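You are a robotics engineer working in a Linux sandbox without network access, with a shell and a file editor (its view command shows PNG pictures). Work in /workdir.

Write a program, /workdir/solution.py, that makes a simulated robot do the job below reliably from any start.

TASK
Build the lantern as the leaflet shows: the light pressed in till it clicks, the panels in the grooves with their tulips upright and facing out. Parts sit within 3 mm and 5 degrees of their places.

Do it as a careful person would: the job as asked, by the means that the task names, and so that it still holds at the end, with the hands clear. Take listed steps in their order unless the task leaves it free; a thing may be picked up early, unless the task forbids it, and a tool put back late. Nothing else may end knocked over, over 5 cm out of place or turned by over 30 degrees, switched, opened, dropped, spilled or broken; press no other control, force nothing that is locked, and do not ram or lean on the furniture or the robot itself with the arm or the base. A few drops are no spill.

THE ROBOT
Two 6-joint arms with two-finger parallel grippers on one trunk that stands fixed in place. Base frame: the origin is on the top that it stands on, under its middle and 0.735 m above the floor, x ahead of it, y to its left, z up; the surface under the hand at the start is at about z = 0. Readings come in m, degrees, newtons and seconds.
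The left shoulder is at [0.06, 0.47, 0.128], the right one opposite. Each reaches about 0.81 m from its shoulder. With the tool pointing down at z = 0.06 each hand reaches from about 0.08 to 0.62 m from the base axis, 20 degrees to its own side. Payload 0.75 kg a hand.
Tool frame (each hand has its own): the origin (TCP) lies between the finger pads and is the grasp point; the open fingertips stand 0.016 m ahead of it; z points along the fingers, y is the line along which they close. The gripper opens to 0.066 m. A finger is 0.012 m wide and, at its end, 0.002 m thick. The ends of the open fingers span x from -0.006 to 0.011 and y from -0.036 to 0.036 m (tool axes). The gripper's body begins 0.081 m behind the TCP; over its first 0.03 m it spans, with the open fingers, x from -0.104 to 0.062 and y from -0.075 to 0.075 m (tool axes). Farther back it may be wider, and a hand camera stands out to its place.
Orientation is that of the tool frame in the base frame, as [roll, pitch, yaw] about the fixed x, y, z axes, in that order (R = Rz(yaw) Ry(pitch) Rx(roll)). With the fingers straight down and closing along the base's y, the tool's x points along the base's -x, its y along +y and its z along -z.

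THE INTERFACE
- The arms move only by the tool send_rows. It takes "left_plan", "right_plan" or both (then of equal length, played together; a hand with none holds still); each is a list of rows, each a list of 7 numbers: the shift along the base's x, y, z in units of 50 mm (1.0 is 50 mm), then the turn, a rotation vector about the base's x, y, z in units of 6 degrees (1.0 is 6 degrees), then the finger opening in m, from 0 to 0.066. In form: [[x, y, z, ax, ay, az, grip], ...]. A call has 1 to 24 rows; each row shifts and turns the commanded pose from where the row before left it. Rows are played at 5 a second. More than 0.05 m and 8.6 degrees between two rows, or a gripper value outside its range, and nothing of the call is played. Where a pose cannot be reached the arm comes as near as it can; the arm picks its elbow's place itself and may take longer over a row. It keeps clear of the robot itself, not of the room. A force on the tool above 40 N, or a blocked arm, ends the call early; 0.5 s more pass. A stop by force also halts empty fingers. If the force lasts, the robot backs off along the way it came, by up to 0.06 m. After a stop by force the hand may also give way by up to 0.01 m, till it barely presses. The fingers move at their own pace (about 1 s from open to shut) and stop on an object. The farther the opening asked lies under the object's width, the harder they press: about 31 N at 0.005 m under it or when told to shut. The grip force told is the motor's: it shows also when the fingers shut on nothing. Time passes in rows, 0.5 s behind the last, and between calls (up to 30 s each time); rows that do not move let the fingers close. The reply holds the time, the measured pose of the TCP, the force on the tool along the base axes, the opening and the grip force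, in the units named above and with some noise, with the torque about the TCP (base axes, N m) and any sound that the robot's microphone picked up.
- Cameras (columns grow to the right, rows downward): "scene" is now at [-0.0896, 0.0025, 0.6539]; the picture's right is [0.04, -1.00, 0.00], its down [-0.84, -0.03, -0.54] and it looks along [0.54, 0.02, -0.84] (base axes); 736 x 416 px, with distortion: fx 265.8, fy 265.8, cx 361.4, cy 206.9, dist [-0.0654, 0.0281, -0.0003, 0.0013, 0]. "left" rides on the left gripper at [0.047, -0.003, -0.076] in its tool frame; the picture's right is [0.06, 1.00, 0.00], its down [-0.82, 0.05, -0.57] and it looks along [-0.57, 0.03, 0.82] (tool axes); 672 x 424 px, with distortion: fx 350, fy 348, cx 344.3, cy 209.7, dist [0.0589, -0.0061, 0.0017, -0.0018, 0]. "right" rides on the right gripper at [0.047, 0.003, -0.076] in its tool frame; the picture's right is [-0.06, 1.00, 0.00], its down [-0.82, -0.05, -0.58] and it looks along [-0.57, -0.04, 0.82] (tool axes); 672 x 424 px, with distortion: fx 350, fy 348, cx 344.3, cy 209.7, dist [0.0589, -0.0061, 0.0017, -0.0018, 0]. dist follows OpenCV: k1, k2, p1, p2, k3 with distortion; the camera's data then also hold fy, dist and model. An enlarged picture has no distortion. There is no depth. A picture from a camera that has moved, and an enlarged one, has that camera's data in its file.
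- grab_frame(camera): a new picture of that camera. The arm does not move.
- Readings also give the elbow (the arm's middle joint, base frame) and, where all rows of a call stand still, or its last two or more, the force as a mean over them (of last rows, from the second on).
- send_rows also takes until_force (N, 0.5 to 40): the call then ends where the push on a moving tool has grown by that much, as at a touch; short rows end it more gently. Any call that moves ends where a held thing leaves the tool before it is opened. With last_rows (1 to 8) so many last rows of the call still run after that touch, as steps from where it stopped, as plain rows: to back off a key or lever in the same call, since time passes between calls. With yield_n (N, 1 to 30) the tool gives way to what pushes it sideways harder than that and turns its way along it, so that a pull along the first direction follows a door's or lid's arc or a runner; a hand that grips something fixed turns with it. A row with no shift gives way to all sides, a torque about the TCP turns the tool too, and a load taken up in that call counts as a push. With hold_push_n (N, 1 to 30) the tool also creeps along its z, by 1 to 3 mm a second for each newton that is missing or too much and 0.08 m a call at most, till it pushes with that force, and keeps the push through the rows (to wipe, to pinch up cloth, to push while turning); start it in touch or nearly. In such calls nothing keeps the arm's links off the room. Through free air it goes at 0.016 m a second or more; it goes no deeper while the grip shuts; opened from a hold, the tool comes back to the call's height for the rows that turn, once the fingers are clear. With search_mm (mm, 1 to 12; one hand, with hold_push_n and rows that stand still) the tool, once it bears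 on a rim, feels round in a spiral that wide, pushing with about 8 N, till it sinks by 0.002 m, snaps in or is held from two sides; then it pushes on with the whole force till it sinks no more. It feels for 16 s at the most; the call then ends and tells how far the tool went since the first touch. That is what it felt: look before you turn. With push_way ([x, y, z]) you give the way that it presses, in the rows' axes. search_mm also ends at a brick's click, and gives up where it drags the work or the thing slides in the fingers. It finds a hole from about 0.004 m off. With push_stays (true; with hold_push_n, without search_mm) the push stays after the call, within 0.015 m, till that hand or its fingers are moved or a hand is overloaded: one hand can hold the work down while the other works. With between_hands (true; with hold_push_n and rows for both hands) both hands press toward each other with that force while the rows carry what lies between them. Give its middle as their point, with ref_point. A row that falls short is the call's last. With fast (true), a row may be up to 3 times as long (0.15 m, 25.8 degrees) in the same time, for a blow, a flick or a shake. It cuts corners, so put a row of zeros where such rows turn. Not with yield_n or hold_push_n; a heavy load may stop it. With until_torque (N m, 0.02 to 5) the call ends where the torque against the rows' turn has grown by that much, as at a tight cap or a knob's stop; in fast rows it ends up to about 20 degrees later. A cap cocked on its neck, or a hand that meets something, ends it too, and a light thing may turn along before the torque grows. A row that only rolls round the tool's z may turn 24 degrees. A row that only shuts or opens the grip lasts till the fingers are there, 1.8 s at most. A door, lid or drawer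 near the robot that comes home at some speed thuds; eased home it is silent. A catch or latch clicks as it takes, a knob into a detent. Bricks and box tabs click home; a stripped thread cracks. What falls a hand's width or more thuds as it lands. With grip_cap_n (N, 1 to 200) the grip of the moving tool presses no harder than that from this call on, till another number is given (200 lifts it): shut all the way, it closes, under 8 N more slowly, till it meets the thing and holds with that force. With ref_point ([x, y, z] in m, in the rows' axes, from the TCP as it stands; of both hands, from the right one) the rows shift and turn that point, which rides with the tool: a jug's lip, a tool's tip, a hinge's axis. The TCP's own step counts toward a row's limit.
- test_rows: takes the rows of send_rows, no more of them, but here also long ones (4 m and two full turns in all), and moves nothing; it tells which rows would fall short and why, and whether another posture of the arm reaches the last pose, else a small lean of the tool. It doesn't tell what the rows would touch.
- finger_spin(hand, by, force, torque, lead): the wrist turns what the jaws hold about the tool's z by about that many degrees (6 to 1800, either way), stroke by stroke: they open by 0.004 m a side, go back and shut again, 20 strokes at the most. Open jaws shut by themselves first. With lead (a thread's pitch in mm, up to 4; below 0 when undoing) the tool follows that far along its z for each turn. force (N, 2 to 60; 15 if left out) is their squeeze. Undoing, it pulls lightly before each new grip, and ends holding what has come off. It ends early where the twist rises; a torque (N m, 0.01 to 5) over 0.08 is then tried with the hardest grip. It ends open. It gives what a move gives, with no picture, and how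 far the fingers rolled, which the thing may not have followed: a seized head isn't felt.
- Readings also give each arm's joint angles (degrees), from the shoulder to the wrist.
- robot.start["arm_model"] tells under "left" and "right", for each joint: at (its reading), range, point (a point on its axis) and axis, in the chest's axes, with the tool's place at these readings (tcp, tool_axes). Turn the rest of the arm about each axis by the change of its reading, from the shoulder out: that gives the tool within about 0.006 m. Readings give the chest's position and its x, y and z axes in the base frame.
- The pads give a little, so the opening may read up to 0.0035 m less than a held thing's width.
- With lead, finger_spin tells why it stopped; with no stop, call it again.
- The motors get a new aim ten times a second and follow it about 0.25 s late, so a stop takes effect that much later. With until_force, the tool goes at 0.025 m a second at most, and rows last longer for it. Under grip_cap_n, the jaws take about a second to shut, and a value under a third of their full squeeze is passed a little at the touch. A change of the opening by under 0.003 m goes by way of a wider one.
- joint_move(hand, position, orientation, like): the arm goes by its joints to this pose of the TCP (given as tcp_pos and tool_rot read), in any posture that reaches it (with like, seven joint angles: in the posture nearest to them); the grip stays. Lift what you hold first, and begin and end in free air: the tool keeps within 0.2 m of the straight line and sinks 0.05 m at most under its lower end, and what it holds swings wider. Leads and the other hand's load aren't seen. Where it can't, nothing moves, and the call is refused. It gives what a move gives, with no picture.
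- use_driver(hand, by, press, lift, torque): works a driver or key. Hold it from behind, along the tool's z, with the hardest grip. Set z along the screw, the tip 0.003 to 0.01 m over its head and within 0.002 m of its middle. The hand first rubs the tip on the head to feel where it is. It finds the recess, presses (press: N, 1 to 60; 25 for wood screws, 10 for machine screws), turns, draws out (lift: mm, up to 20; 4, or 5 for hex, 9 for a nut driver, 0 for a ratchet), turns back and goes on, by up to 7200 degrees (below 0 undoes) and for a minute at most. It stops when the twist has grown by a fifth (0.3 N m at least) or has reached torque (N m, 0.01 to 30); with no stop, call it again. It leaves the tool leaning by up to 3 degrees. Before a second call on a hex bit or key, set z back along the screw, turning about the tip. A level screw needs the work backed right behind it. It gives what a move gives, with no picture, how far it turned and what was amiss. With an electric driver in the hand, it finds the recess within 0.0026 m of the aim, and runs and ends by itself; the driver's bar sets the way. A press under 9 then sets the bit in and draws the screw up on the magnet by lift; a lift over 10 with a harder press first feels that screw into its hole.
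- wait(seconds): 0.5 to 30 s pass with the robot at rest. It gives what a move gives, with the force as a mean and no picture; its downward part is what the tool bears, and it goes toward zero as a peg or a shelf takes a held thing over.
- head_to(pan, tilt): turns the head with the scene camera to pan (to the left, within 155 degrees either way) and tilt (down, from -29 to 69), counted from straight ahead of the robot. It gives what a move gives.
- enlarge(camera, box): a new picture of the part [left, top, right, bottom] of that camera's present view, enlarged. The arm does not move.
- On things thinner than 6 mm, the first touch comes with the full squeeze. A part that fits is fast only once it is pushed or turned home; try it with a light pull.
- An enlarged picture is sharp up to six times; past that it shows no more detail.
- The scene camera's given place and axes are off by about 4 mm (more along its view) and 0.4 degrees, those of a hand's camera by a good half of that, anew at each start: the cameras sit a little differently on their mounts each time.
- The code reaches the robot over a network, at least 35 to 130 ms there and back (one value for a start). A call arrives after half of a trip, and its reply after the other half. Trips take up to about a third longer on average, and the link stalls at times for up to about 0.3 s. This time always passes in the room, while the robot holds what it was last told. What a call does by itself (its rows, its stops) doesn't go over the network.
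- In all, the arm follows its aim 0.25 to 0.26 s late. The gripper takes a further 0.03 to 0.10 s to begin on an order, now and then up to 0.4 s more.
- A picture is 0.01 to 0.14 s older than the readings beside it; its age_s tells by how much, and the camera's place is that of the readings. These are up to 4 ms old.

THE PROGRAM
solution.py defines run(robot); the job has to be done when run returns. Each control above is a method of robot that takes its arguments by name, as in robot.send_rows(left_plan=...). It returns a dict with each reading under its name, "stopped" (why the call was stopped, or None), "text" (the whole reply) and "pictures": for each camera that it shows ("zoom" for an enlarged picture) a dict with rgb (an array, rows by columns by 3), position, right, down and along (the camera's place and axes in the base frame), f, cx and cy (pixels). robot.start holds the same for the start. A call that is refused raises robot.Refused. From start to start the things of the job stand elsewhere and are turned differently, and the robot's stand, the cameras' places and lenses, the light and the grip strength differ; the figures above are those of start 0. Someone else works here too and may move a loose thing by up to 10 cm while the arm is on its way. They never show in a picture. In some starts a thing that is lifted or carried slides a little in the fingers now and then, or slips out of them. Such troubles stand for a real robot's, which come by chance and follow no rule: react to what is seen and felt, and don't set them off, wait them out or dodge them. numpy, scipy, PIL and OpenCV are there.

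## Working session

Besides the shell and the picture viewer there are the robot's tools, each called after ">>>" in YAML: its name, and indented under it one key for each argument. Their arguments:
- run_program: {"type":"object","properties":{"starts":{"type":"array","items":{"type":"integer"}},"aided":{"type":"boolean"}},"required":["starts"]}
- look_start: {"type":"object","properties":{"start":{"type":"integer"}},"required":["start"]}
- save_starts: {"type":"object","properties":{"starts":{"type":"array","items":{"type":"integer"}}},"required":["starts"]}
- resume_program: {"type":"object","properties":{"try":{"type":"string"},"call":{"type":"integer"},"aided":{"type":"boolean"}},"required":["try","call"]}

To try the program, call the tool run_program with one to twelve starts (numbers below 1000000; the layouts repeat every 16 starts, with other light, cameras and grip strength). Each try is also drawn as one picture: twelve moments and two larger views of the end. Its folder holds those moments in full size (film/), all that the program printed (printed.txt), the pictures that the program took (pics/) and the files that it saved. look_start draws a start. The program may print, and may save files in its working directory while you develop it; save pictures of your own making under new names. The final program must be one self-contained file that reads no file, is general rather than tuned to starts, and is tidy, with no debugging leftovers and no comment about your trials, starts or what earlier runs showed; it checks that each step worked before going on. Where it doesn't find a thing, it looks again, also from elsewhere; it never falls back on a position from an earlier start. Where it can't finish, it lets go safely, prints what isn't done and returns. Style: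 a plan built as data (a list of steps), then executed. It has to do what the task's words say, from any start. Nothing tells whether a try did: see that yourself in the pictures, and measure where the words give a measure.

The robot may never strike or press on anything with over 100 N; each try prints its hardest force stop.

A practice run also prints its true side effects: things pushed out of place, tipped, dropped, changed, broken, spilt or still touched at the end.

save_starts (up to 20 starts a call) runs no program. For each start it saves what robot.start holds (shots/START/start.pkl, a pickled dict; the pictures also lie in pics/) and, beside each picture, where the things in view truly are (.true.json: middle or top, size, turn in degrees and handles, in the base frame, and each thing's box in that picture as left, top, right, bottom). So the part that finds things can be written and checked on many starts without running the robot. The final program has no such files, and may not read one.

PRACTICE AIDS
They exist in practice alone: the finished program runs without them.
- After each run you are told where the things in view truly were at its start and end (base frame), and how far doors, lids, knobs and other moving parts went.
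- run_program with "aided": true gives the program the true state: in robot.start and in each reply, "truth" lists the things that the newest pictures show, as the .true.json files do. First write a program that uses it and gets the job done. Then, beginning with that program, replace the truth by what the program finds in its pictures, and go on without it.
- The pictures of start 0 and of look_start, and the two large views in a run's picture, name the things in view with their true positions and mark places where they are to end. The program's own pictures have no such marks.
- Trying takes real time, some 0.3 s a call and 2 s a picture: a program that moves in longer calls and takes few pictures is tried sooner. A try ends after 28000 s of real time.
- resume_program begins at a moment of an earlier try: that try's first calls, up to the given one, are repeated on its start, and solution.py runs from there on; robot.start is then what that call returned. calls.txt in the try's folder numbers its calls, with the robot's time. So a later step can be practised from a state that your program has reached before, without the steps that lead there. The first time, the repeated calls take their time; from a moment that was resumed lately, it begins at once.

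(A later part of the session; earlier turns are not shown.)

```bash
cd /workdir && cat src/a_core.py src/b_shapes.py src/c_view.py
```

```text
import contextlib
import copy
import functools
import heapq
import itertools

import cv2
import numpy as np
from scipy.sparse.csgraph import dijkstra
from scipy.spatial.transform import Rotation

MM = 0.001
UP = np.array([0.0, 0.0, 1.0])


# ---------------------------------------------------------------- geometry
def unit(v):
    v = np.asarray(v, float)
    return v / np.maximum(np.linalg.norm(v, axis=-1, keepdims=True), 1e-12)


def norm(v):
    return float(np.linalg.norm(v))


def wrap(angle, period=360.0):
    return (angle + period / 2) % period - period / 2


def turn(vector):
    """Rotation matrix of a rotation vector in degrees."""
    return cv2.Rodrigues(np.radians(np.asarray(vector, float)))[0]


def turn_of(matrix):
    """Rotation vector, in degrees, of a rotation matrix."""
    return Rotation.from_matrix(matrix[:3, :3]).as_rotvec(degrees=True)


def pose(position=(0, 0, 0), rotation=None, yaw=0.0):
    result = np.eye(4)
    result[:3, :3] = turn([0, 0, yaw]) if rotation is None else rotation
    result[:3, 3] = position
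    return result


def inverse(a):
    return pose(-a[:3, :3].T @ a[:3, 3], a[:3, :3].T)


def apply(a, points):
    return np.asarray(points, float) @ a[:3, :3].T + a[:3, 3]


def shifted(a, shift):
    return pose(a[:3, 3] + shift, a[:3, :3])


def raised(a, height):
    return shifted(a, UP * height)


def nudged(a, step):
    """The pose shifted by step[:3] (mm) and turned about its own origin by step[3:] (degrees)."""
    return pose(a[:3, 3] + np.asarray(step[:3]) * MM, turn(step[3:]) @ a[:3, :3])


def gap(a, b):
    """The step that nudges pose a into pose b."""
    return np.r_[(b[:3, 3] - a[:3, 3]) / MM, turn_of(b[:3, :3] @ a[:3, :3].T)]


def yaw_of(a):
    return float(np.degrees(np.arctan2(a[1, 0] - a[0, 1], a[0, 0] + a[1, 1])))


def tilt_of(a):
    return float(np.degrees(np.arccos(np.clip(a[2, 2], -1, 1))))


def doubt_of(shift, height=None, tilt=0.0, yaw=None):
    """The covariance of a pose from its standard deviations (mm, degrees)."""
    sigmas = [shift, shift, shift if height is None else height, tilt, tilt, tilt if yaw is None else yaw]
    return np.diag(np.maximum(sigmas, 1e-3) ** 2)


# ---------------------------------------------------------------- the kit
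class Shape:
    """A rigid thing as its edges (straight, or round about z) and the boxes that fill it; given in mm."""

    def __init__(self):
        self.lines, self.rings, self.barrels, self.solids = [], [], [], np.zeros((0, 2, 3))
        self.see_through = False  # whether the boxes are too rough to hide the shape's own edges

    def line(self, a, b):
        self.lines.append(np.array([a, b], float) * MM)

    def outline(self, corners, z):
        for a, b in zip(corners, corners[1:] + corners[:1]):
            self.line((*a, z), (*b, z))

    def prism(self, corners, low, high):
        self.outline(corners, low)
        self.outline(corners, high)
        for corner in corners:
            self.line((*corner, low), (*corner, high))

    def solid(self, a, b):
        self.solids = np.vstack([self.solids, [np.sort(np.array([a, b], float), axis=0) * MM]])

    def box(self, low, high):
        self.prism([(low[0], low[1]), (high[0], low[1]), (high[0], high[1]), (low[0], high[1])], low[2], high[2])
        self.solid(low, high)

    def ring(self, z, radius, x=0.0, y=0.0):
        self.rings.append(np.array([x, y, z, radius], float) * MM)

    def barrel(self, low, high, radius, x=0.0, y=0.0):
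        self.barrels.append(np.array([x, y, low, high, radius], float) * MM)
        for angle in np.radians([12, 28, 45, 62, 78]):
            a, b = radius * np.cos(angle), radius * np.sin(angle)
            self.solid((x - a, y - b, low), (x + a, y + b, high))

    def corners(self):
        return np.array(list(itertools.product(*zip(self.solids[:, 0].min(0), self.solids[:, 1].max(0)))))

    def skin(self):
        """Points all over the surface."""
        points, step = [], 0.014
        for low, high in self.solids:
            ticks = [np.linspace(a, b, int(np.ceil((b - a) / step)) + 1) for a, b in zip(low, high)]
            grid = np.stack(np.meshgrid(*ticks), -1).reshape(-1, 3)
            points.append(grid[((grid == low) | (grid == high)).any(1)])
        return np.vstack(points)

    def edge_points(self, eye, step):
        """Points along the edges as seen from eye (in the shape's axes), their directions and edge numbers."""
        lines = list(self.lines)
        for x, y, low, high, radius in self.barrels:
            away = eye[:2] - (x, y)
            spread = np.arccos(min(1.0, radius / max(norm(away), 1e-6)))
            for angle in np.arctan2(away[1], away[0]) + np.array([-spread, spread]):
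                foot = (x + radius * np.cos(angle), y + radius * np.sin(angle))
                lines.append(np.array([(*foot, low), (*foot, high)]))
        lines = np.array(lines).reshape(-1, 2, 3)
        spans = lines[:, 1] - lines[:, 0]
        counts = np.clip(np.linalg.norm(spans, axis=1) / step + 0.6, 0, 30).astype(int)
        numbers = [np.repeat(np.arange(len(lines)), counts)]
        shares = (np.arange(counts.sum()) - (np.cumsum(counts) - counts)[numbers[0]] + 0.5) / counts[numbers[0]]
        points, ways = [lines[numbers[0], 0] + spans[numbers[0]] * shares[:, None]], [unit(spans)[numbers[0]]]
        for k, (x, y, z, radius) in enumerate(self.rings):
            quarter = int(np.clip(np.pi * radius / 2 / step, 1, 14))
            angles = np.linspace(0, 2 * np.pi, 4 * quarter, endpoint=False)
            points.append(np.c_[x + radius * np.cos(angles), y + radius * np.sin(angles), z + 0 * angles])
            ways.append(np.c_[-np.sin(angles), np.cos(angles), 0 * angles])
            numbers.append(len(lines) + 4 * k + np.arange(4 * quarter) // quarter)
        return np.vstack(points), np.vstack(ways), np.concatenate(numbers)


def square(half, x=0.0, y=0.0):
    return [(x - half, y - half), (x + half, y - half), (x + half, y + half), (x - half, y + half)]


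PLINTH_TOP, BOARD_TOP, RACK_TOP, RAIL_TOP = 28, 9, 25, 21  # heights over the table
CORNER = 55  # of the posts from the lantern's middle, along either side
LIGHT_HEIGHT, CATCH_DEPTH, RECESS_DEPTH = 28, 2.5, 7.5
TENON, POST, PEG = 15, 130, 13
PANEL_HALF, PANEL_HEIGHT, FRAME_THICK, WINDOW = 49, 128, 9, 42
LID_PLUG, LID_THICK, KNOB = 7, 4, 24
RACK_POSTS = [(-105, y) for y in (-96, -32, 32, 96)]  # on their boards
RACK_PANELS = [(x, 60) for x in (-105, -35, 35, 105)]


def plinth_shape():
    """Origin in the middle of the top."""
    shape = Shape()
    shape.box((-70, -70, 3 - PLINTH_TOP), (70, 70, 0))
    shape.ring(0, 25.5)
    for x, y in square(CORNER):
        shape.outline(square(7.25, x, y), 0)
    return shape


def light_shape():
    """Origin in the middle of the underside."""
    shape = Shape()
    shape.barrel(0, 21, 25)
    for z, radius in ((0, 25), (21, 25), (21, 20)):
        shape.ring(z, radius)
    shape.solid((-10, -10, 0), (10, 10, 25))
    return shape


def post_shape():
    """Origin in the middle of the shoulder; the grooves face +x and +y."""
    shape = Shape()
    side, floor = 2.1, 5.4
    shape.prism([(-10, -10), (10, -10), (10, -side), (floor, -side), (floor, side), (10, side), (10, 10),
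                 (side, 10), (side, floor), (-side, floor), (-side, 10), (-10, 10)], 0, POST)
    shape.lines = [line for line in shape.lines if line[:, 2].min() > 0 or np.abs(line[:, :2]).max(1).min() > 9 * MM]
    for a, b in (((-10, -10), (10, -side)), ((-10, -10), (-side, 10)), ((-10, -10), (floor, floor)),
                 ((side, side), (10, 10))):
        shape.solid((*a, 0), (*b, POST))
    shape.box((-7, -7, 1.2 - TENON), (7, 7, 1))
    shape.barrel(POST, POST + PEG - 3, 3.9)
    shape.ring(POST + PEG, 2.5)
    shape.solid((-1.8, -1.8, POST), (1.8, 1.8, POST + PEG))
    return shape


def panel_shape():
    """Origin in the middle of the lower edge; the tulip faces -x."""
    shape = Shape()
    shape.box((-1.5, -PANEL_HALF, 0), (1.5, PANEL_HALF, PANEL_HEIGHT))
    return shape


def frame_shape():
    """Origin in the middle of the underside."""
    shape = Shape()
    shape.prism(square(70), 0, FRAME_THICK)
    shape.prism(square(WINDOW), 0, FRAME_THICK)
    for x, y in square(CORNER):
        shape.ring(FRAME_THICK, 4.3, x, y)
    for side in (-1, 1):
        shape.solid((-70, side * WINDOW, 0), (70, side * 70, FRAME_THICK))
        shape.solid((side * WINDOW, -70, 0), (side * 70, 70, FRAME_THICK))
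    return shape


def lid_shape():
    """Origin in the middle of the plate's underside."""
    shape = Shape()
    shape.box((-48, -48, 0), (48, 48, LID_THICK))
    shape.solid((-41, -41, -LID_PLUG), (41, 41, 1))
    shape.barrel(LID_THICK, LID_THICK + 10, 6.7)
    shape.barrel(LID_THICK + 10, LID_THICK + KNOB - 0.6, 10.6)
    for z, radius in ((0, 6.7), (10, 10.6), (KNOB - 0.5, 10.3)):
        shape.ring(LID_THICK + z, radius)
    return shape


def post_board_shape(loaded=False):
    """Origin in the middle of the underside; loaded, with the posts in their rack."""
    shape = Shape()
    shape.box((-145, -135, 0), (145, 135, BOARD_TOP))
    shape.box((-122, -120, BOARD_TOP), (-88, 120, RACK_TOP))
    for y in (-29.5, 29.5):
        shape.solid((-30, y - 5, BOARD_TOP), (120, y + 5, RAIL_TOP))
    for x, y in RACK_POSTS:
        if loaded:
            shape.box((x - 10, y - 10, RACK_TOP), (x + 10, y + 10, RACK_TOP + POST))
            shape.barrel(RACK_TOP + POST, RACK_TOP + POST + PEG - 3, 3.9, x, y)
        else:
            shape.outline(square(7.5, x, y), RACK_TOP)
    return shape


def panel_board_shape(loaded=False):
    """Origin in the middle of the underside; loaded, with the panels in their rack."""
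    shape = Shape()
    shape.box((-145, -135, 0), (145, 135, BOARD_TOP))
    shape.box((-123, -1, BOARD_TOP), (123, 121, RACK_TOP))
    for x, y in RACK_PANELS:
        if loaded:
            shape.box((x + 1.5, y - PANEL_HALF, RACK_TOP), (x + 4.5, y + PANEL_HALF, BOARD_TOP + PANEL_HEIGHT))
        else:
            shape.outline([(x - 2, y - 50), (x + 2, y - 50), (x + 2, y + 50), (x - 2, y + 50)], RACK_TOP)
    return shape


def leaflet_shape():
    """Origin in the middle of the lower edge; it leans back towards +x."""
    shape = Shape()
    corners = [(0, -210, 2), (0, 210, 2), (183, 210, 264), (183, -210, 264)]
    for a, b in zip(corners, corners[1:] + corners[:1]):
        shape.line(a, b)
    for k in range(8):
        shape.solid((23 * k + 10, -210, 0), (193, 210, 33 * k + 30))
    shape.see_through = True
    return shape


@functools.lru_cache(32)
def hand_shape(opening):
    """The gripper in its tool frame."""
    shape = Shape()
    half = opening / 2 / MM
    for side, front in itertools.product((-1, 1), (16, 6, -4, -14, -24, -34)):
        back = 26 - front
        shape.solid((-2 - 0.34 * back, side * (half + 0.08 * (16 - front)), front),
                    (8.2 + 0.24 * back, side * (half + 2 + 0.42 * back), front - 10 if front > -34 else -70))
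    shape.solid((-24, -76, -70), (24, 76, -100))
    shape.solid((-45, -32, -88), (22, 32, -140))
    shape.solid((-99, -26, -90), (-45, 26, -140))
    shape.solid((-106, -17, -92), (-99, 17, -140))
    shape.solid((24, -11, -80), (64, 11, -97))
    return shape


def fingertip_shape(opening):
    """The edges of the fingers that their own camera sees, in the tool frame."""
    shape = Shape()
    half = opening / 2 / MM
    for side in (-1, 1):
        shape.line((8.2, side * half, 16), (-1.8, side * half, 16))
        shape.line((-1.8, side * half, 16), (-17.3, side * (half + 4.1), -30))
        shape.line((8.2, side * (half + 1.8), 16), (15.4, side * (half + 17.2), -20))
    return shape


# ---------------------------------------------------------------- pictures
class Body:
    """Something with a pose in the room (where) and that pose's covariance (doubt; mm, degrees)."""

    def __init__(self, name, shape=None, where=None, doubt=None):
        self.name, self.shape, self.where = name, shape, where
        self.doubt = doubt_of(0) if doubt is None else doubt
        self.evidence = 0.0  # for each of the ways round that it may be


class View:
    """A picture, taken by a camera that sits at `mount` on the body `carrier`."""
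    BINS = 12

    def __init__(self, picture, carrier=None, mount=None, blockers=()):
        self.rgb = np.ascontiguousarray(picture["rgb"])
        self.size = np.array(self.rgb.shape[1::-1])
        axes = np.column_stack([picture[key] for key in ("right", "down", "along")])
        self.told = pose(picture["position"], Rotation.from_matrix(axes).as_matrix())
        self.carrier = carrier or Body("camera", where=self.told)
        self.mount = np.eye(4) if mount is None else mount
        self.blockers = list(blockers)
        self.focal = np.array([picture["f"], picture.get("fy", picture["f"])], float)
        self.centre = np.array([picture["cx"], picture["cy"]], float)
        self.dist = np.array(picture.get("dist", np.zeros(5)), float)
        self.smooth = cv2.GaussianBlur(self.rgb.astype(np.float32), (0, 0), 0.8)
        self._edges = {}

    @property
    def place(self):
        """The camera's pose: x to the picture's right, y down, z along the view."""
        return self.carrier.where @ self.mount

    def pixels_of(self, local):
        depth = np.maximum(local[..., 2], 1e-3)
        x, y = np.clip(local[..., 0] / depth, -2.5, 2.5), np.clip(local[..., 1] / depth, -2.5, 2.5)
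        if self.dist.any():
            k1, k2, p1, p2, k3 = self.dist.tolist()
            r = x * x + y * y
            scale = 1 + r * (k1 + r * (k2 + r * k3)) + 2 * (p1 * y + p2 * x)
            x, y = x * scale + p2 * r, y * scale + p1 * r
        return np.stack([x, y], -1) * self.focal + self.centre

    def project(self, points):
        return self.pixels_of(apply(inverse(self.place), points))

    def on_level(self, pixels, z):
        """Where the rays of these pixels meet the level z."""
        flat = ((np.asarray(pixels, float) - self.centre) / self.focal).reshape(-1, 1, 2)
        flat = cv2.undistortPoints(flat, np.eye(3), self.dist).reshape(-1, 2)
        ways = np.c_[flat, np.ones(len(flat))] @ self.place[:3, :3].T
        return self.place[:3, 3] + ways * (z - self.place[2, 3]) / np.minimum(ways[:, 2:], -1e-3)

    def shows(self, points, bodies=(), margin=3):
        """Which of the points lie in the picture and behind none of the bodies, nor behind the robot."""
        local = apply(inverse(self.place), points)
        pixels = self.pixels_of(local)
        keep = (local[:, 2] > 0.01) & ((pixels >= margin) & (pixels < self.size - 1 - margin)).all(1)
        for body in (*bodies, *self.blockers):
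            keep[keep] = ~hidden(points[keep], self.place[:3, 3], body)
        return keep

    def colours(self, pixels):
        grid = np.asarray(pixels, np.float32).reshape(len(pixels), -1, 2)
        values = cv2.remap(self.smooth, grid, None, cv2.INTER_LINEAR, borderMode=cv2.BORDER_REPLICATE)
        return values.reshape(np.shape(pixels)[:-1] + (3,))

    def edge_maps(self, slack):
        """For each direction of an edge's normal, how clearly such an edge lies within slack pixels (0 to 255)."""
        if not self._edges:
            gx = cv2.Sobel(tone(self.smooth), cv2.CV_32F, 1, 0, scale=0.125)
            gy = cv2.Sobel(tone(self.smooth), cv2.CV_32F, 0, 1, scale=0.125)
            xx, xy, yy = (cv2.GaussianBlur(product.sum(2), (0, 0), 0.8) for product in (gx * gx, gx * gy, gy * gy))
            strength, angle = np.sqrt(np.hypot(xx - yy, 2 * xy)), 0.5 * np.arctan2(2 * xy, xx - yy)
            clear = strength ** 2 / (strength ** 2 + max(0.018, 3 * float(np.median(strength))) ** 2)
            clear *= np.clip(2 * (1.1 - cv2.blur(strength, (9, 9)) / (strength + 1e-4)), 0, 1)
            offs = (np.square(wrap(angle - k * np.pi / self.BINS, np.pi) / 0.3) for k in range(self.BINS))
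            self._edges[0] = np.array([(255 * clear / (1 + off * off * off)).astype(np.uint8) for off in offs])
        if slack not in self._edges:
            disc = cv2.getStructuringElement(cv2.MORPH_ELLIPSE, (2 * slack + 1,) * 2)
            self._edges[slack] = np.array([cv2.GaussianBlur(cv2.dilate(layer, disc), (0, 0), 0.4 + 0.5 * slack)
                                           for layer in self._edges[0]])
        return self._edges[slack]

    def since(self, earlier, bodies):
        """The same view with only those edges that an earlier one from there lacks, and that lie on none of the bodies."""
        news = copy.copy(self)
        news._edges = {0: np.uint8(self.edge_maps(0) * (1 - earlier.edge_maps(1) / 255) ** 2)}
        for body, layer in itertools.product(bodies, news._edges[0]):
            cv2.fillConvexPoly(layer, cv2.convexHull(self.project(extent(body, 2 * MM)).astype(np.int32)), 0)
        return news


def tone(rgb):
    """Log brightness and two log colour ratios, in which an edge looks alike in sun and shade."""
    return np.log(rgb + 25) @ np.array([[1 / 3, 1.5, 0.5], [1 / 3, -1.5, 0.5], [1 / 3, 0, -1]], np.float32)


def hidden(points, eye, body):
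    """Which of the points the body hides from the eye."""
    if not len(body.shape.solids) or not len(points):
        return np.zeros(len(points), bool)
    back = inverse(body.where)
    start = apply(back, points)[:, None]
    way = apply(back, eye) - start
    way[np.abs(way) < 1e-9] = 1e-9
    a, b = (body.shape.solids[:, 0] + 5e-5 - start) / way, (body.shape.solids[:, 1] - 5e-5 - start) / way
    enter, leave = np.minimum(a, b).max(2), np.maximum(a, b).min(2)
    return ((enter < leave) & (leave > 0) & (leave < 1)).any(1)


# ---------------------------------------------------------------- matching shapes to pictures
class Trace:
    """The points on a body's edges that a view should show."""

    def __init__(self, view, body, scenery=(), spacing=6.0, margin=3):
        eye = view.place[:3, 3]
        middle = apply(body.where, body.shape.corners().mean(0)) if len(body.shape.solids) else body.where[:3, 3]
        points, ways, numbers = body.shape.edge_points(apply(inverse(body.where), eye),
                                                       spacing * norm(middle - eye) / view.focal[0])
        world = apply(body.where, points)
        sight = unit(world - eye)
        keep = np.linalg.norm(np.cross(sight, ways @ body.where[:3, :3].T), axis=1) > 0.1
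        if not body.shape.see_through:
            keep &= ~hidden(world, eye, body)
        keep[keep] = view.shows((world - 2 * MM * sight)[keep], [other for other in scenery if other.shape is not body.shape], margin)
        self.view, self.body = view, body
        self.points, self.ways, self.numbers = points[keep], ways[keep], numbers[keep]

    def __len__(self):
        return len(self.points)

    def pixels(self, shift=0.0):
        return self.view.project(apply(self.body.where, self.points) + shift)

    def normals(self):
        along = unit(self.pixels(1e-4 * self.ways @ self.body.where[:3, :3].T) - self.pixels())
        return np.c_[-along[:, 1], along[:, 0]]

    def sweep(self, reach, slack):
        """The match for every shift in the picture of up to reach pixels."""
        maps = self.view.edge_maps(slack)
        size = 2 * reach + 1
        total = np.zeros((size, size), np.float32)
        for (u, v), k in zip(np.round(self.pixels()).astype(int) - reach, direction_bins(self.normals())):
            left, top = max(0, -u), max(0, -v)
            right, bottom = min(size, self.view.size[0] - u), min(size, self.view.size[1] - v)
            if left < right and top < bottom:
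                total[top:bottom, left:right] += maps[k, v + top:v + bottom, u + left:u + right]
        return total / 255 / max(len(self), 20)

    def feel(self, reach):
        """Looks across the edge at each point for edges in the picture, up to reach pixels away."""
        self.origin, self.normal = self.pixels(), self.normals()
        along = np.c_[self.normal[:, 1], -self.normal[:, 0]]
        offsets = np.arange(-reach - 2, reach + 3, dtype=float)
        base = self.origin[:, None] + self.normal[:, None] * offsets[None, :, None]
        profile = sum(self.view.colours(base + side * along[:, None]) for side in (-2.2, -0.7, 0.7, 2.2)) / 4
        slope = np.linalg.norm(profile[:, 2:] - profile[:, :-2], axis=2)
        contrast = np.linalg.norm(tone(profile[:, 3:-1]) - tone(profile[:, 1:-3]), axis=2) / 2
        before, here, after = slope[:, :-2], slope[:, 1:-1], slope[:, 2:]
        peak = (here > before) & (here >= after)
        self.offsets = offsets[2:-2] + np.where(peak, 0.5 * (after - before) / (2 * here - before - after + 1e-9), 0)
        self.glare = profile[:, reach:reach + 5].min((1, 2)) > 232
        self.clear = np.where(peak, contrast ** 2 / (contrast ** 2 + 0.02 ** 2), 0)
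        self.gain = np.column_stack([((self.pixels(shift) - self.origin) * self.normal).sum(1) / 0.01
                                     for shift in 0.01 * MM * np.eye(3)])

    def slopes(self, about):
        """How far each point moves across its edge (pixels) for a step of the body about the given point."""
        lever = (apply(self.body.where, self.points) - about) / MM
        return np.c_[self.gain, np.cross(lever, self.gain) * np.radians(1)]

    def residuals(self, sigma):
        """For each point: how far the likeliest edge lies from it (pixels), and how much that counts."""
        off = self.offsets - ((self.pixels() - self.origin) * self.normal).sum(1)[:, None]
        likely = self.clear * np.exp(-0.5 * (off / sigma) ** 2)
        best = np.arange(len(off)), likely.argmax(1)
        return off[best], likely[best]


def direction_bins(normals):
    return np.round(np.arctan2(normals[..., 1], normals[..., 0]) / np.pi * View.BINS).astype(int) % View.BINS


def search(mover, views, bodies, scenery=(), count=2500):
    """Moves a body, or a camera's carrier, within its doubt to where the bodies' edges match the views best."""
    traces = [Trace(view, body, scenery, spacing=9.0) for view in views for body in bodies]
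    thinning = sum(map(len, traces)) // 260 + 1
    about, groups = mover.where[:3, 3], []
    for view in views:
        own = [trace for trace in traces if trace.view is view and len(trace)]
        if own:
            points = np.vstack([apply(trace.body.where, trace.points) for trace in own])[::thinning]
            ways = np.vstack([trace.ways @ trace.body.where[:3, :3].T for trace in own])[::thinning]
            groups.append((view, (np.vstack([points, points + MM * ways]) - about).astype(np.float32)))
    if not groups:
        return 0.0

    def match(steps, slack):
        total, blur = 0.0, 0.0
        for view, points in groups:
            turns, shifts = Rotation.from_rotvec(steps[:, 3:], degrees=True).as_matrix(), steps[:, None, :3] * MM
            turns, shifts = (turns, -shifts @ turns) if view.carrier is mover else (turns.transpose(0, 2, 1), shifts)
            axes = view.place[:3, :3]
            local = points @ (turns @ axes).astype(np.float32) + ((shifts + about - view.place[:3, 3]) @ axes).astype(np.float32)
            pixels, ahead = np.split(view.pixels_of(local), 2, axis=1)
            bins = (direction_bins(ahead - pixels) + View.BINS // 2) % View.BINS
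            inside = np.clip(pixels, 0, view.size - 1)
            u, v = np.round(inside).astype(int).transpose(2, 0, 1)
            total = total + np.where((inside == pixels).all(2), view.edge_maps(slack)[bins, v, u] / 255, 0.15).sum(1)
            blur = max(blur, float(np.median(pixels[:200].std(0))))
        return total / sum(len(points) // 2 for _, points in groups), blur

    random, root = np.random.default_rng(0), np.linalg.cholesky(mover.doubt).T
    steps = random.normal(size=(count, 6)) @ root * 1.2
    blur = match(steps[:200], 0)[1]
    slack = int(np.clip(blur / 5, 1, 5))
    steps = steps[:int(np.clip(blur * 150, 300, count))]
    while True:
        scores = np.concatenate([match(steps[first:first + 600], slack)[0] for first in range(0, len(steps), 600)])
        order = np.argsort(0.002 * (np.linalg.solve(root.T, steps.T) ** 2).sum(0) - scores)
        if slack == 1 and len(steps) == 600:
            break
        best = steps[order[:24]]
        steps = np.vstack([best, np.repeat(best, 24, 0) + random.normal(size=(576, 6)) @ root * min(0.5, slack / blur)])
        slack = max(1, slack * 2 // 3)
    mover.where = nudged(mover.where, steps[order[0]])
    return float(scores[order[0]])


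class Fit:
    """Fits bodies and cameras to the views together; each is held to its prior pose by its doubt."""

    def __init__(self, views, bodies, scenery=(), priors=None, sigmas=(3.0, 1.8, 1.2, 0.9)):
        self.movers = list(dict.fromkeys([view.carrier for view in views] + list(bodies)))
        self.slot = {mover: slice(6 * k, 6 * k + 6) for k, mover in enumerate(self.movers)}
        self.priors = {mover: (priors or {}).get(mover, mover.where) for mover in self.movers}
        for count, sigma in enumerate(sigmas):
            if count % 2 == 0:
                traces = [Trace(view, body, scenery) for view in views for body in bodies]
                self.traces = [trace for trace in traces if len(trace) > 2]
            for trace in self.traces:
                trace.feel(int(2.5 * sigma) + 1)
            for _ in range(3):
                self._improve(sigma)
        self.matches = [(trace, trace.residuals(1.5)[1][~trace.glare]) for trace in self.traces]

    def _improve(self, sigma):
        size = 6 * len(self.movers)
        information, push = np.zeros((size, size)), np.zeros(size)
        for mover, slot in self.slot.items():
            information[slot, slot] = np.linalg.inv(mover.doubt)
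            push[slot] = information[slot, slot] @ gap(mover.where, self.priors[mover])
        for trace in self.traces:
            body, carrier = trace.body, trace.view.carrier
            off, weight = trace.residuals(sigma)
            weight = weight / sigma ** 2 / np.sqrt(np.bincount(trace.numbers)[trace.numbers])
            slope = np.c_[trace.slopes(body.where[:3, 3]), -trace.slopes(carrier.where[:3, 3])]
            both = np.r_[self.slot[body], self.slot[carrier]]
            information[np.ix_(both, both)] += slope.T @ (slope * weight[:, None])
            push[both] += slope.T @ (off * weight)
        self.covariance = np.linalg.inv(information)
        step = self.covariance @ push
        for mover, slot in self.slot.items():
            mover.where = nudged(mover.where, step[slot])

    def _matches(self, movers):
        return np.concatenate([[]] + [match for trace, match in self.matches
                                      if all(mover in (trace.body, trace.view.carrier) for mover in movers)])

    def count(self, *movers):
        """How many edge points of this body, or in this carrier's views, or both, were looked for."""
        return len(self._matches(movers))

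    def score(self, *movers):
        """How well those points matched, from 0 to 1."""
        return float(self._matches(movers).sum() / max(self.count(*movers), 15))

    def doubt(self, mover):
        return self.covariance[self.slot[mover], self.slot[mover]]


def candidates(view, shape, z, stances, scenery=(), allowed=None, reach=60, most=4):
    """The likeliest poses of a shape that has one of the stances at any point of the level z in the view."""
    found, body = [], Body("candidate", shape)
    centres = np.array(list(itertools.product(*[np.linspace(reach, side - reach, int(np.ceil(side / 2 / reach)))
                                                for side in view.size])))
    for centre, spot in zip(centres, view.on_level(centres, z)):
        if allowed and not allowed(spot, reach * norm(spot - view.place[:3, 3]) / view.focal[0]):
            continue
        for stance in stances:
            body.where = shifted(stance, spot)
            scores = Trace(view, body, scenery, spacing=10.0, margin=-reach).sweep(reach, 2)
            shift = np.array(np.unravel_index(scores.argmax(), scores.shape)[::-1]) - reach
            found.append((scores.max(), shifted(stance, view.on_level([centre + shift], z)[0])))
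    kept = []
    for _, where in sorted(found, key=lambda item: -item[0]):
        fresh = all(norm(where[:3, 3] - other[:3, 3]) > 0.015 for other in kept)
        if fresh and len(kept) < most and (not allowed or allowed(where[:3, 3], 0.0)):
            kept.append(where)
    return kept


def paleness(tones):
    return 0.5 * tones[..., 0] - np.hypot(tones[..., 1], tones[..., 2] - 0.05)


def brassiness(tones):
    return tones[..., 2] - np.abs(tones[..., 1] - 0.1)


def spots(view, z, radius, colour, scenery=(), most=4):
    """The places on the level z where a patch of this radius stands out most in the given colour."""
    step = 2.5 * MM
    grid = np.stack(np.meshgrid(np.arange(0.02, 0.8, step), np.arange(-0.78, 0.78, step), [z]), -1)[:, :, 0]
    image = colour(tone(view.colours(view.project(grid))))
    size = radius / step
    inner = cv2.GaussianBlur(image, (0, 0), 0.45 * size)
    rim = [np.roll(inner, np.round(1.9 * size * np.array([np.cos(a), np.sin(a)])).astype(int), (0, 1))
           for a in np.radians(np.arange(0, 360, 30))]
    contrast = inner - np.sort(rim, axis=0)[-6:].mean(0)
    peaks = (contrast == cv2.dilate(contrast, np.ones((int(2 * size) | 1,) * 2))) & (contrast > 0.04)
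    places, strengths = grid[peaks], contrast[peaks]
    shown = view.shows(places, scenery, margin=6)
    order = np.argsort(-strengths[shown])[:most]
    return list(zip(places[shown][order], strengths[shown][order]))
```

```bash
cd /workdir && cat src/d_chain.py src/e_arm.py
```

```text
# ---------------------------------------------------------------- the arms
class Chain:
    """The kinematics of one arm, in its six moving joints (degrees); with all at zero it points straight up."""

    def __init__(self, model, chest):
        self.moving = [k for k, (low, high) in enumerate(model["range"]) if high > low]
        self.range = np.array(model["range"])[self.moving]
        self.points = np.array(model["point"])[self.moving] + chest
        self.axes = unit(np.array(model["axis"])[self.moving])
        self.tool = pose(np.array(model["tcp"]) + chest, np.array(model["tool_axes"]).T)
        tool, points, axes = self.links(-np.array(model["at"])[self.moving])[:3]
        points[2:, :2] = points[2:, 0].mean(), points[0, 1]
        self.points, self.axes, self.tool = points, np.round(axes), pose([*points[2, :2], tool[2, 3]])
        self.shoulder = points[1]
        self.upper, self.fore, self.hand = points[2] - points[1], points[4, 2] - points[2, 2], tool[2, 3] - points[4, 2]

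    def links(self, joints):
        """The tool's pose, a point and the direction of each joint's axis, and each link's rotation."""
        moved, points, axes, rotations = np.eye(4), [], [], []
        for point, axis, angle in zip(self.points, self.axes, joints):
            points.append(moved[:3, :3] @ point + moved[:3, 3])
            axes.append(moved[:3, :3] @ axis)
            rotation = turn(axis * angle)
            moved = moved @ pose(point - rotation @ point, rotation)
            rotations.append(moved[:3, :3])
        return moved @ self.tool, np.array(points), np.array(axes), rotations

    def forward(self, joints):
        return self.links(joints)[0]

    def jacobian(self, joints):
        """The tool's pose, and its step (mm, degrees) for a degree of each joint."""
        tool, points, axes, _ = self.links(joints)
        return tool, np.vstack([np.cross(axes, tool[:3, 3] - points).T * np.radians(1) / MM, axes.T])

    def postures(self, target, margin=3.0):
        """The elbow-up postures that put the tool at the target, each joint `margin` inside its range."""
        x, y, z = target[:3, 3] - self.hand * target[:3, 2] - self.shoulder
        upper, reach = norm(self.upper), np.hypot(x, y)
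        cosine = (reach ** 2 + z ** 2 - upper ** 2 - self.fore ** 2) / (2 * upper * self.fore)
        if abs(cosine) >= 1:
            return []
        bend, lean, side = np.arccos(cosine), np.arctan2(self.upper[0], self.upper[2]), self.axes[0, 2]
        lift = np.arctan2(reach, z) - np.arctan2(self.fore * np.sin(bend), upper + self.fore * cosine) - lean
        swing, lift, elbow = np.degrees([np.arctan2(y, x), lift, bend + lean])
        wrist = (turn([0, 0, swing]) @ turn([0, lift + elbow, 0])).T @ target[:3, :3]
        roll, pitch, spin = np.degrees([np.arctan2(wrist[1, 2], wrist[0, 2]), np.arccos(np.clip(wrist[2, 2], -1, 1)),
                                        np.arctan2(wrist[2, 1], -wrist[2, 0])])
        found = [np.array([side * swing, lift, elbow, side * wrap(roll + flip), sign * pitch, side * wrap(spin + flip)])
                 for flip, sign in ((0, 1), (180, -1))]
        return [q for q in found if (q > self.range[:, 0] + margin).all() and (q < self.range[:, 1] - margin).all()]

    def spare(self, joints):
        """How many degrees the posture lies from a joint's limit or a stretched elbow."""
        return min((joints - self.range[:, 0]).min(), (self.range[:, 1] - joints).min(), (joints[2] - 20) / 2)

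    def nearest(self, target, near, margin=0.5):
        """The posture for the target that is nearest to the given one, or None."""
        return min(self.postures(target, margin), key=lambda q: np.abs(q - near).sum(), default=None)


def hand_pose(position, heading=0.0, tilt=0.0, roll=0.0):
    """A tool pose whose fingers point down, tilted towards the heading, and close across it (roll 0 or 180)."""
    return pose(position, turn([0, 0, heading]) @ turn([0, 180 - tilt, 0]) @ turn([0, 0, roll]))


class Trouble(Exception):
    """A step did not work."""


class Calibration:
    """Learns from camera fixes how far the tool truly lies from its reading, as a smooth function of the joints."""

    def __init__(self, chain):
        self.chain, self.joints, self.features, self.errors, self.noises = chain, [], [], [], []
        self.weights = self.inverse = None

    def _features(self, joints):
        """What one standard deviation of each joint offset, sag and mounting error does to the tool."""
        tool, slope = self.chain.jacobian(joints)
        lever = (tool[:3, 3] - self.chain.shoulder) / MM
        lean = np.vstack([np.cross(np.eye(3), lever).T * np.radians(1), np.eye(3)])
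        hand, fore, upper = np.hypot(*tool[:2, 2]), *np.sin(np.radians([joints[1] + joints[2], joints[1] + 11]))
        sag = np.column_stack([slope[:, 1] * (upper + 0.6 * fore), slope[:, 2] * fore,
                               slope[:, 3] * slope[2, 3] / 3.5, slope[:, 4] * slope[2, 4] / 3.5, slope[:, 2] * hand])
        own = np.kron(np.diag([1.0, 0.4]), tool[:3, :3])
        return np.hstack([slope * [1.5, 1.5, 2.0, 2.5, 2.5, 3.0], 0.5 * sag, 3.0 * np.eye(6)[:, :3], 0.4 * lean, own])

    def _covariance(self, joints, features):
        near = np.exp(-0.5 * (((np.array(self.joints) - joints) / [25, 25, 30, 40, 40, 90]) ** 2).sum(1))
        return np.hstack([features @ other.T + share * doubt_of(1.0, tilt=0.3)
                          for other, share in zip(self.features, near)])

    def add(self, joints, error, noise):
        """Takes in a fix, in place of earlier ones from the same posture."""
        keep = [np.abs(known - joints).max() > 2.5 for known in self.joints]
        for values in (self.joints, self.features, self.errors, self.noises):
            values[:] = itertools.compress(values, keep)
        self.joints.append(joints)
        self.features.append(self._features(joints))
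        self.errors.append(error)
        self.noises.append(noise + doubt_of(0.4, tilt=0.15))
        total = np.vstack([self._covariance(*known) for known in zip(self.joints, self.features)])
        for k, block in enumerate(self.noises):
            total[6 * k:6 * k + 6, 6 * k:6 * k + 6] += block
        self.inverse = np.linalg.inv(total)
        self.weights = self.inverse @ np.concatenate(self.errors)

    def error(self, joints):
        return self._covariance(joints, self._features(joints)) @ self.weights if self.joints else np.zeros(6)

    def doubt(self, joints):
        features = self._features(joints)
        doubt = features @ features.T + doubt_of(1.2, tilt=0.36)
        if self.joints:
            shared = self._covariance(joints, features)
            doubt -= shared @ self.inverse @ shared.T
        return doubt


class Lag:
    """Learns how far each joint's aim has to lead it (degrees), for the weight on it and for its friction."""

    def __init__(self, chain):
        self.chain = chain
        self.weights = np.array([[0, 0.2, 0, 0], [1.55, 0.14, 0.77, 0], [1.55, 0.14, 0.77, 0],
                                 [3, 0.12, 1.5, 0], [3, 0.08, 1.5, 0], [0, 0.3, 0, 0]], float)
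        self.doubts = [np.diag([slope, 0.07, 0.4 * slope, 0.1]) ** 2 for slope in (0.4, 0.4, 0.4, 3, 3, 3)]

    def _features(self, joints, way):
        tool, points, axes, _ = self.chain.links(joints)
        masses = ((2, 0.5, points[2]), (3, 0.75, (points[2] + points[4]) / 2), (6, 0.9, apply(tool, (0, 0, -0.11))))
        moment = sum(mass * np.cross(axes, centre - points)[:, 2] * (np.arange(6) < count) for count, mass, centre in masses)
        return np.column_stack([moment, way, way * np.abs(moment), np.ones(6)])

    def lead(self, joints, way):
        return (self._features(joints, way) * self.weights).sum(1)

    def learn(self, joints, way, lead, which):
        for k, features in enumerate(self._features(joints, way)):
            if which[k]:
                self.doubts[k][3, 3] += 0.025 ** 2
                gain = self.doubts[k] @ features / (features @ self.doubts[k] @ features + 0.14 ** 2)
                self.weights[k] += gain * np.clip(lead[k] - features @ self.weights[k], -0.5, 0.5)
                self.doubts[k] -= np.outer(gain, features @ self.doubts[k])


class Arm:
    """One arm: its readings, where its tool truly is, and how it is moved."""
    OPEN, PARKED = 0.066, np.array([5.0, -22.0, 85.0, 0.0, 105.0, 0.0])
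    STRIDE = np.array([2.5, 3.0, 3.0, 5.0, 5.0, 7.0])  # of the joints in one row
    ELBOW = np.array(list(itertools.product((-15, 80), (-58, 58), (320,)))) * MM  # its corners on the upper arm

    def __init__(self, rig, side):
        start = rig.robot.start
        self.rig, self.side = rig, side
        self.chain = Chain(start["arm_model"][side], np.array(start["chest position"]))
        self.calibration, self.lag = Calibration(self.chain), Lag(self.chain)
        self.read(start)
        self.aim, self.grip, self.awake = self.joints, self.OPEN, False
        self.told_mount = self.mount = inverse(self.chain.forward(self.joints)) @ View(start["pictures"][side]).told
        self.load = self.hold = None  # the part in the fingers, and its pose in the tool's axes
        self.standpoint = None  # the posture of the last fix, and the hand as it was seen there

    def read(self, reply):
        """Takes in a reply; the joint angles are sharpened with the finer readings of the tool and the elbow."""
        value = {name: np.array(reply[f"{self.side}_{name}"], float)
                 for name in ("joint angles", "tcp_pos", "tool_rot", "elbow", "force", "opening")}
        joints = value["joint angles"][self.chain.moving]
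        tool, slope = self.chain.jacobian(joints)
        _, points, axes, _ = self.chain.links(joints)
        elbow = np.cross(axes, points[2] - points).T * np.radians(1) / MM * [1, 1, 0, 0, 0, 0]
        told = pose(value["tcp_pos"], Rotation.from_euler("xyz", value["tool_rot"], degrees=True).as_matrix())
        weights = np.repeat([10, 20, 4, 20, 20], 3)
        misses = np.r_[gap(tool, told), (value["elbow"] - points[2]) / MM, np.zeros(6)]
        self.joints = joints + np.linalg.lstsq(np.vstack([slope, elbow, np.eye(6)]) * weights[:, None],
                                               misses * weights, rcond=None)[0]
        self.force, self.opening = value["force"], float(value["opening"])

    def tool_at(self, joints):
        return nudged(self.chain.forward(joints), self.calibration.error(joints))

    @property
    def tool(self):
        return self.tool_at(self.joints)

    def joints_for(self, target, near=None):
        """The joint readings at which the tool truly is at the target, or None."""
        joints = self.joints if near is None else near
        for _ in range(3):
            joints = self.chain.nearest(nudged(target, -self.calibration.error(joints)), joints)
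            if joints is None:
                return None
        return joints

    def line(self, joints, target, step=0.015):
        """The postures along the straight way from a posture to the target, or None where the arm can't follow."""
        start = self.tool_at(joints)
        way = gap(start, target)
        count = int(max(norm(way[:3]) * MM / step, norm(way[3:]) / 5)) + 1
        path = [joints]
        for k in range(count):
            path.append(self.joints_for(nudged(start, way * (k + 1) / count), path[-1]))
            if path[-1] is None or np.abs(path[-1] - path[-2]).max() > 25:
                return None
        return path[1:]

    def retreats(self, joints):
        """Postures above and behind this one, through which a way may lead."""
        tool = self.chain.forward(joints)
        inward = unit((self.chain.shoulder - tool[:3, 3]) * [1, 1, 0])
        shifts = [UP * rise + aside for rise in (0.05, 0.11, 0.18, 0.26)
                  for aside in (0, 0.08 * inward, -0.4 * rise * inward, -0.06 * tool[:3, 2])]
        found = [self.chain.nearest(shifted(tool, shift), joints, 2.0) for shift in shifts]
        found += [joints - [0, lift, bend, 0, 0, 0] for lift, bend in ((0, 15), (0, 35), (12, 0), (12, 20), (28, 0), (28, 20))]
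        return [q for q in found if q is not None and np.abs(q - joints).max() < 70 and self.chain.spare(q) > 2]

    def bodies(self, joints=None):
        """The hand and the links, as things that hide or are in the way."""
        joints = self.joints if joints is None else joints
        _, points, _, rotations = self.chain.links(joints)
        tool = self.tool_at(joints)
        bodies = [Body("hand", hand_shape(self.opening), tool)]
        for low, high, where in (((-30, -30, -140), (30, 30, -215), tool),
                                 ((-28, -38, -30), (28, 38, 320), pose(points[2], rotations[2])),
                                 ((-30, -50, 0), (60, 50, 330), pose(points[1], rotations[1])),
                                 ((-55, -65, -128), (55, 65, 30), pose(points[1], rotations[0]))):
            bodies.append(Body("link", Shape(), where))
            bodies[-1].shape.solid(low, high)
        return bodies

    def play(self, path):
        """Leads the aim through the postures, one to a row."""
        poses = [self.chain.forward(joints) for joints in [self.aim, *path]]
        rows = []
        for a, b in zip(poses, poses[1:]):
            step = gap(a, b)
            parts = int(max(norm(step[:3]) / 45, norm(step[3:]) / 8)) + 1
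            rows += [row_of(step / parts, self.grip)] * parts
        for first in range(0, len(rows), 24):
            reply = self.rig.call("send_rows", **{f"{self.side}_plan": rows[first:first + 24]})
            if reply["stopped"] or "out of reach" in reply["text"]:
                self.aim, self.awake = self.joints, False
                raise Trouble(f"the {self.side} arm was stopped: {reply['stopped'] or 'out of reach'}")
        self.aim = path[-1]

    def permits(self, joints):
        """Whether the robot, which keeps clear of itself, lets a tightly folded arm come down to this posture."""
        if joints[2] < 128:
            return True
        tool = self.chain.forward(joints + self.lag.lead(joints, np.zeros(6)))
        tool = shifted(tool, 2 * MM * unit((self.chain.shoulder - tool[:3, 3]) * [1, 1, 0]))
        above = self.chain.nearest(raised(tool, 0.15), joints)
        poses = [self.chain.forward(via) for via in np.linspace(self.aim, joints if above is None else above, 7)]
        rows = [row_of(gap(a, b), self.grip) for a, b in zip(poses, [*poses[1:], tool])]
        return "would fall short" not in self.rig.robot.test_rows(**{f"{self.side}_plan": rows})["text"]

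    def wake(self, shift):
        """Shifts the tool by its joints, after which its aim is known exactly."""
        told = shifted(self.chain.forward(self.joints), shift)
        self.aim, self.awake = self.chain.nearest(told, self.joints), True
        like = np.zeros(7)
        like[self.chain.moving] = self.aim
        self.rig.call("joint_move", hand=self.side, position=told[:3, 3].tolist(), like=like.tolist(),
                      orientation=Rotation.from_matrix(told[:3, :3]).as_euler("xyz", degrees=True).tolist())

    def follow(self, path, touching=False):
        """Leads the joints through the postures; in free air it then takes the strain off them."""
        way, aims, first = np.zeros(6), [], self.joints
        for last, joints in zip([first, *path], path):
            way = np.clip(0.9 * way + (joints - last) / 0.08, -1, 1)
            aims.append(joints + self.lag.lead(joints, way))
        rest = [] if touching else [aims[-1], path[-1] + self.lag.lead(path[-1], way * [0.2, 0.2, 0.2, 1, 1, 1])]
        self.play(aims + rest)
        if self.awake and not touching:
            moved = way * (self.joints - [first, *path][max(0, len(path) - 5)])
            self.lag.learn(self.joints, way, aims[-1] - self.joints, (moved > 0.5) | (np.arange(6) > 2))

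    def path_to(self, target, step=0.015):
        path = self.line(self.joints, target, step)
        if path is None:
            raise Trouble(f"the {self.side} arm can't reach {np.round(target[:3, 3], 3)}")
        return path

    def glide(self, path):
        """Follows the postures through free air, slowing down at the end."""
        before = [self.joints, *path][-2]
        self.follow([*path[:-1], before + 0.65 * (path[-1] - before), path[-1]])

    def move(self, target, step=0.015):
        self.glide(self.path_to(target, step))

    def solve(self, joints, target, point, free, leeway):
        """The change of the free joints that best takes a point (tool axes) to the target, and what is left over,
        joint scatter included; leeway says how much each of the six misses (mm, degrees) matters."""
        tool, offset = self.tool_at(joints), pose(point)
        slope = self.chain.jacobian(joints)[1]
        slope[:3] += np.cross(slope[3:].T, tool[:3, :3] @ point).T * np.radians(1) / MM
        slope, miss = slope[:, free] / np.array(leeway)[:, None], gap(tool @ offset, target @ offset) / leeway
        change = np.zeros(6)
        change[free] = np.linalg.lstsq(np.vstack([slope, 0.15 * np.eye(len(free))]), np.r_[miss, np.zeros(len(free))], rcond=None)[0]
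        return change, norm(miss - slope @ change[free]) ** 2 + norm(0.15 * slope) ** 2

    def trim(self, target, point=(0, 0, 0), leeway=(0.8, 0.8, 1.5, 0.8, 0.8, 0.8), tries=5):
        """Corrects the pose till it is within leeway, leaving the big joints, which stick, alone where it can;
        returns how far the point is still off."""
        for _ in range(tries):
            if np.abs(gap(self.tool @ pose(point), target @ pose(point)) / leeway).max() < 1:
                break
            choices = [self.solve(self.joints, target, point, [*big, 3, 4, 5], leeway)
                       for count in range(4) for big in itertools.combinations(range(3), count)]
            change = min(choices, key=lambda choice: choice[1] - 0.5 * np.count_nonzero(np.abs(choice[0][:3]) > 0.25))[0]
            self.follow([self.joints + change])
        return norm(apply(self.tool, point) - apply(target, point))

    def swing(self, joints, height):
        """The change of the shoulder alone that raises the tool by about this height."""
        return np.eye(6)[1] * height / MM / self.chain.jacobian(joints)[1][2, 1]

    def stab(self, target, point, depth, leeway):
        """Aims with the wrist, then lowers the point through the target with the shoulder alone."""
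        landing = self.joints
        for _ in range(2):
            landing = landing + self.solve(landing, target, point, [1, 3, 4, 5], leeway)[0]
        start, end = np.where(np.arange(6) == 1, self.joints, landing), landing - self.swing(landing, depth)
        self.follow(list(np.linspace(start, end, int(abs(end[1] - start[1]) / 0.3) + 2)), touching=True)

        self.grip = opening
        self.play([self.aim] * 2)


def row_of(step, grip):
    """The row of send_rows for a step (mm, degrees)."""
    return [*(step / [50, 50, 50, 6, 6, 6]).tolist(), float(grip)]
```

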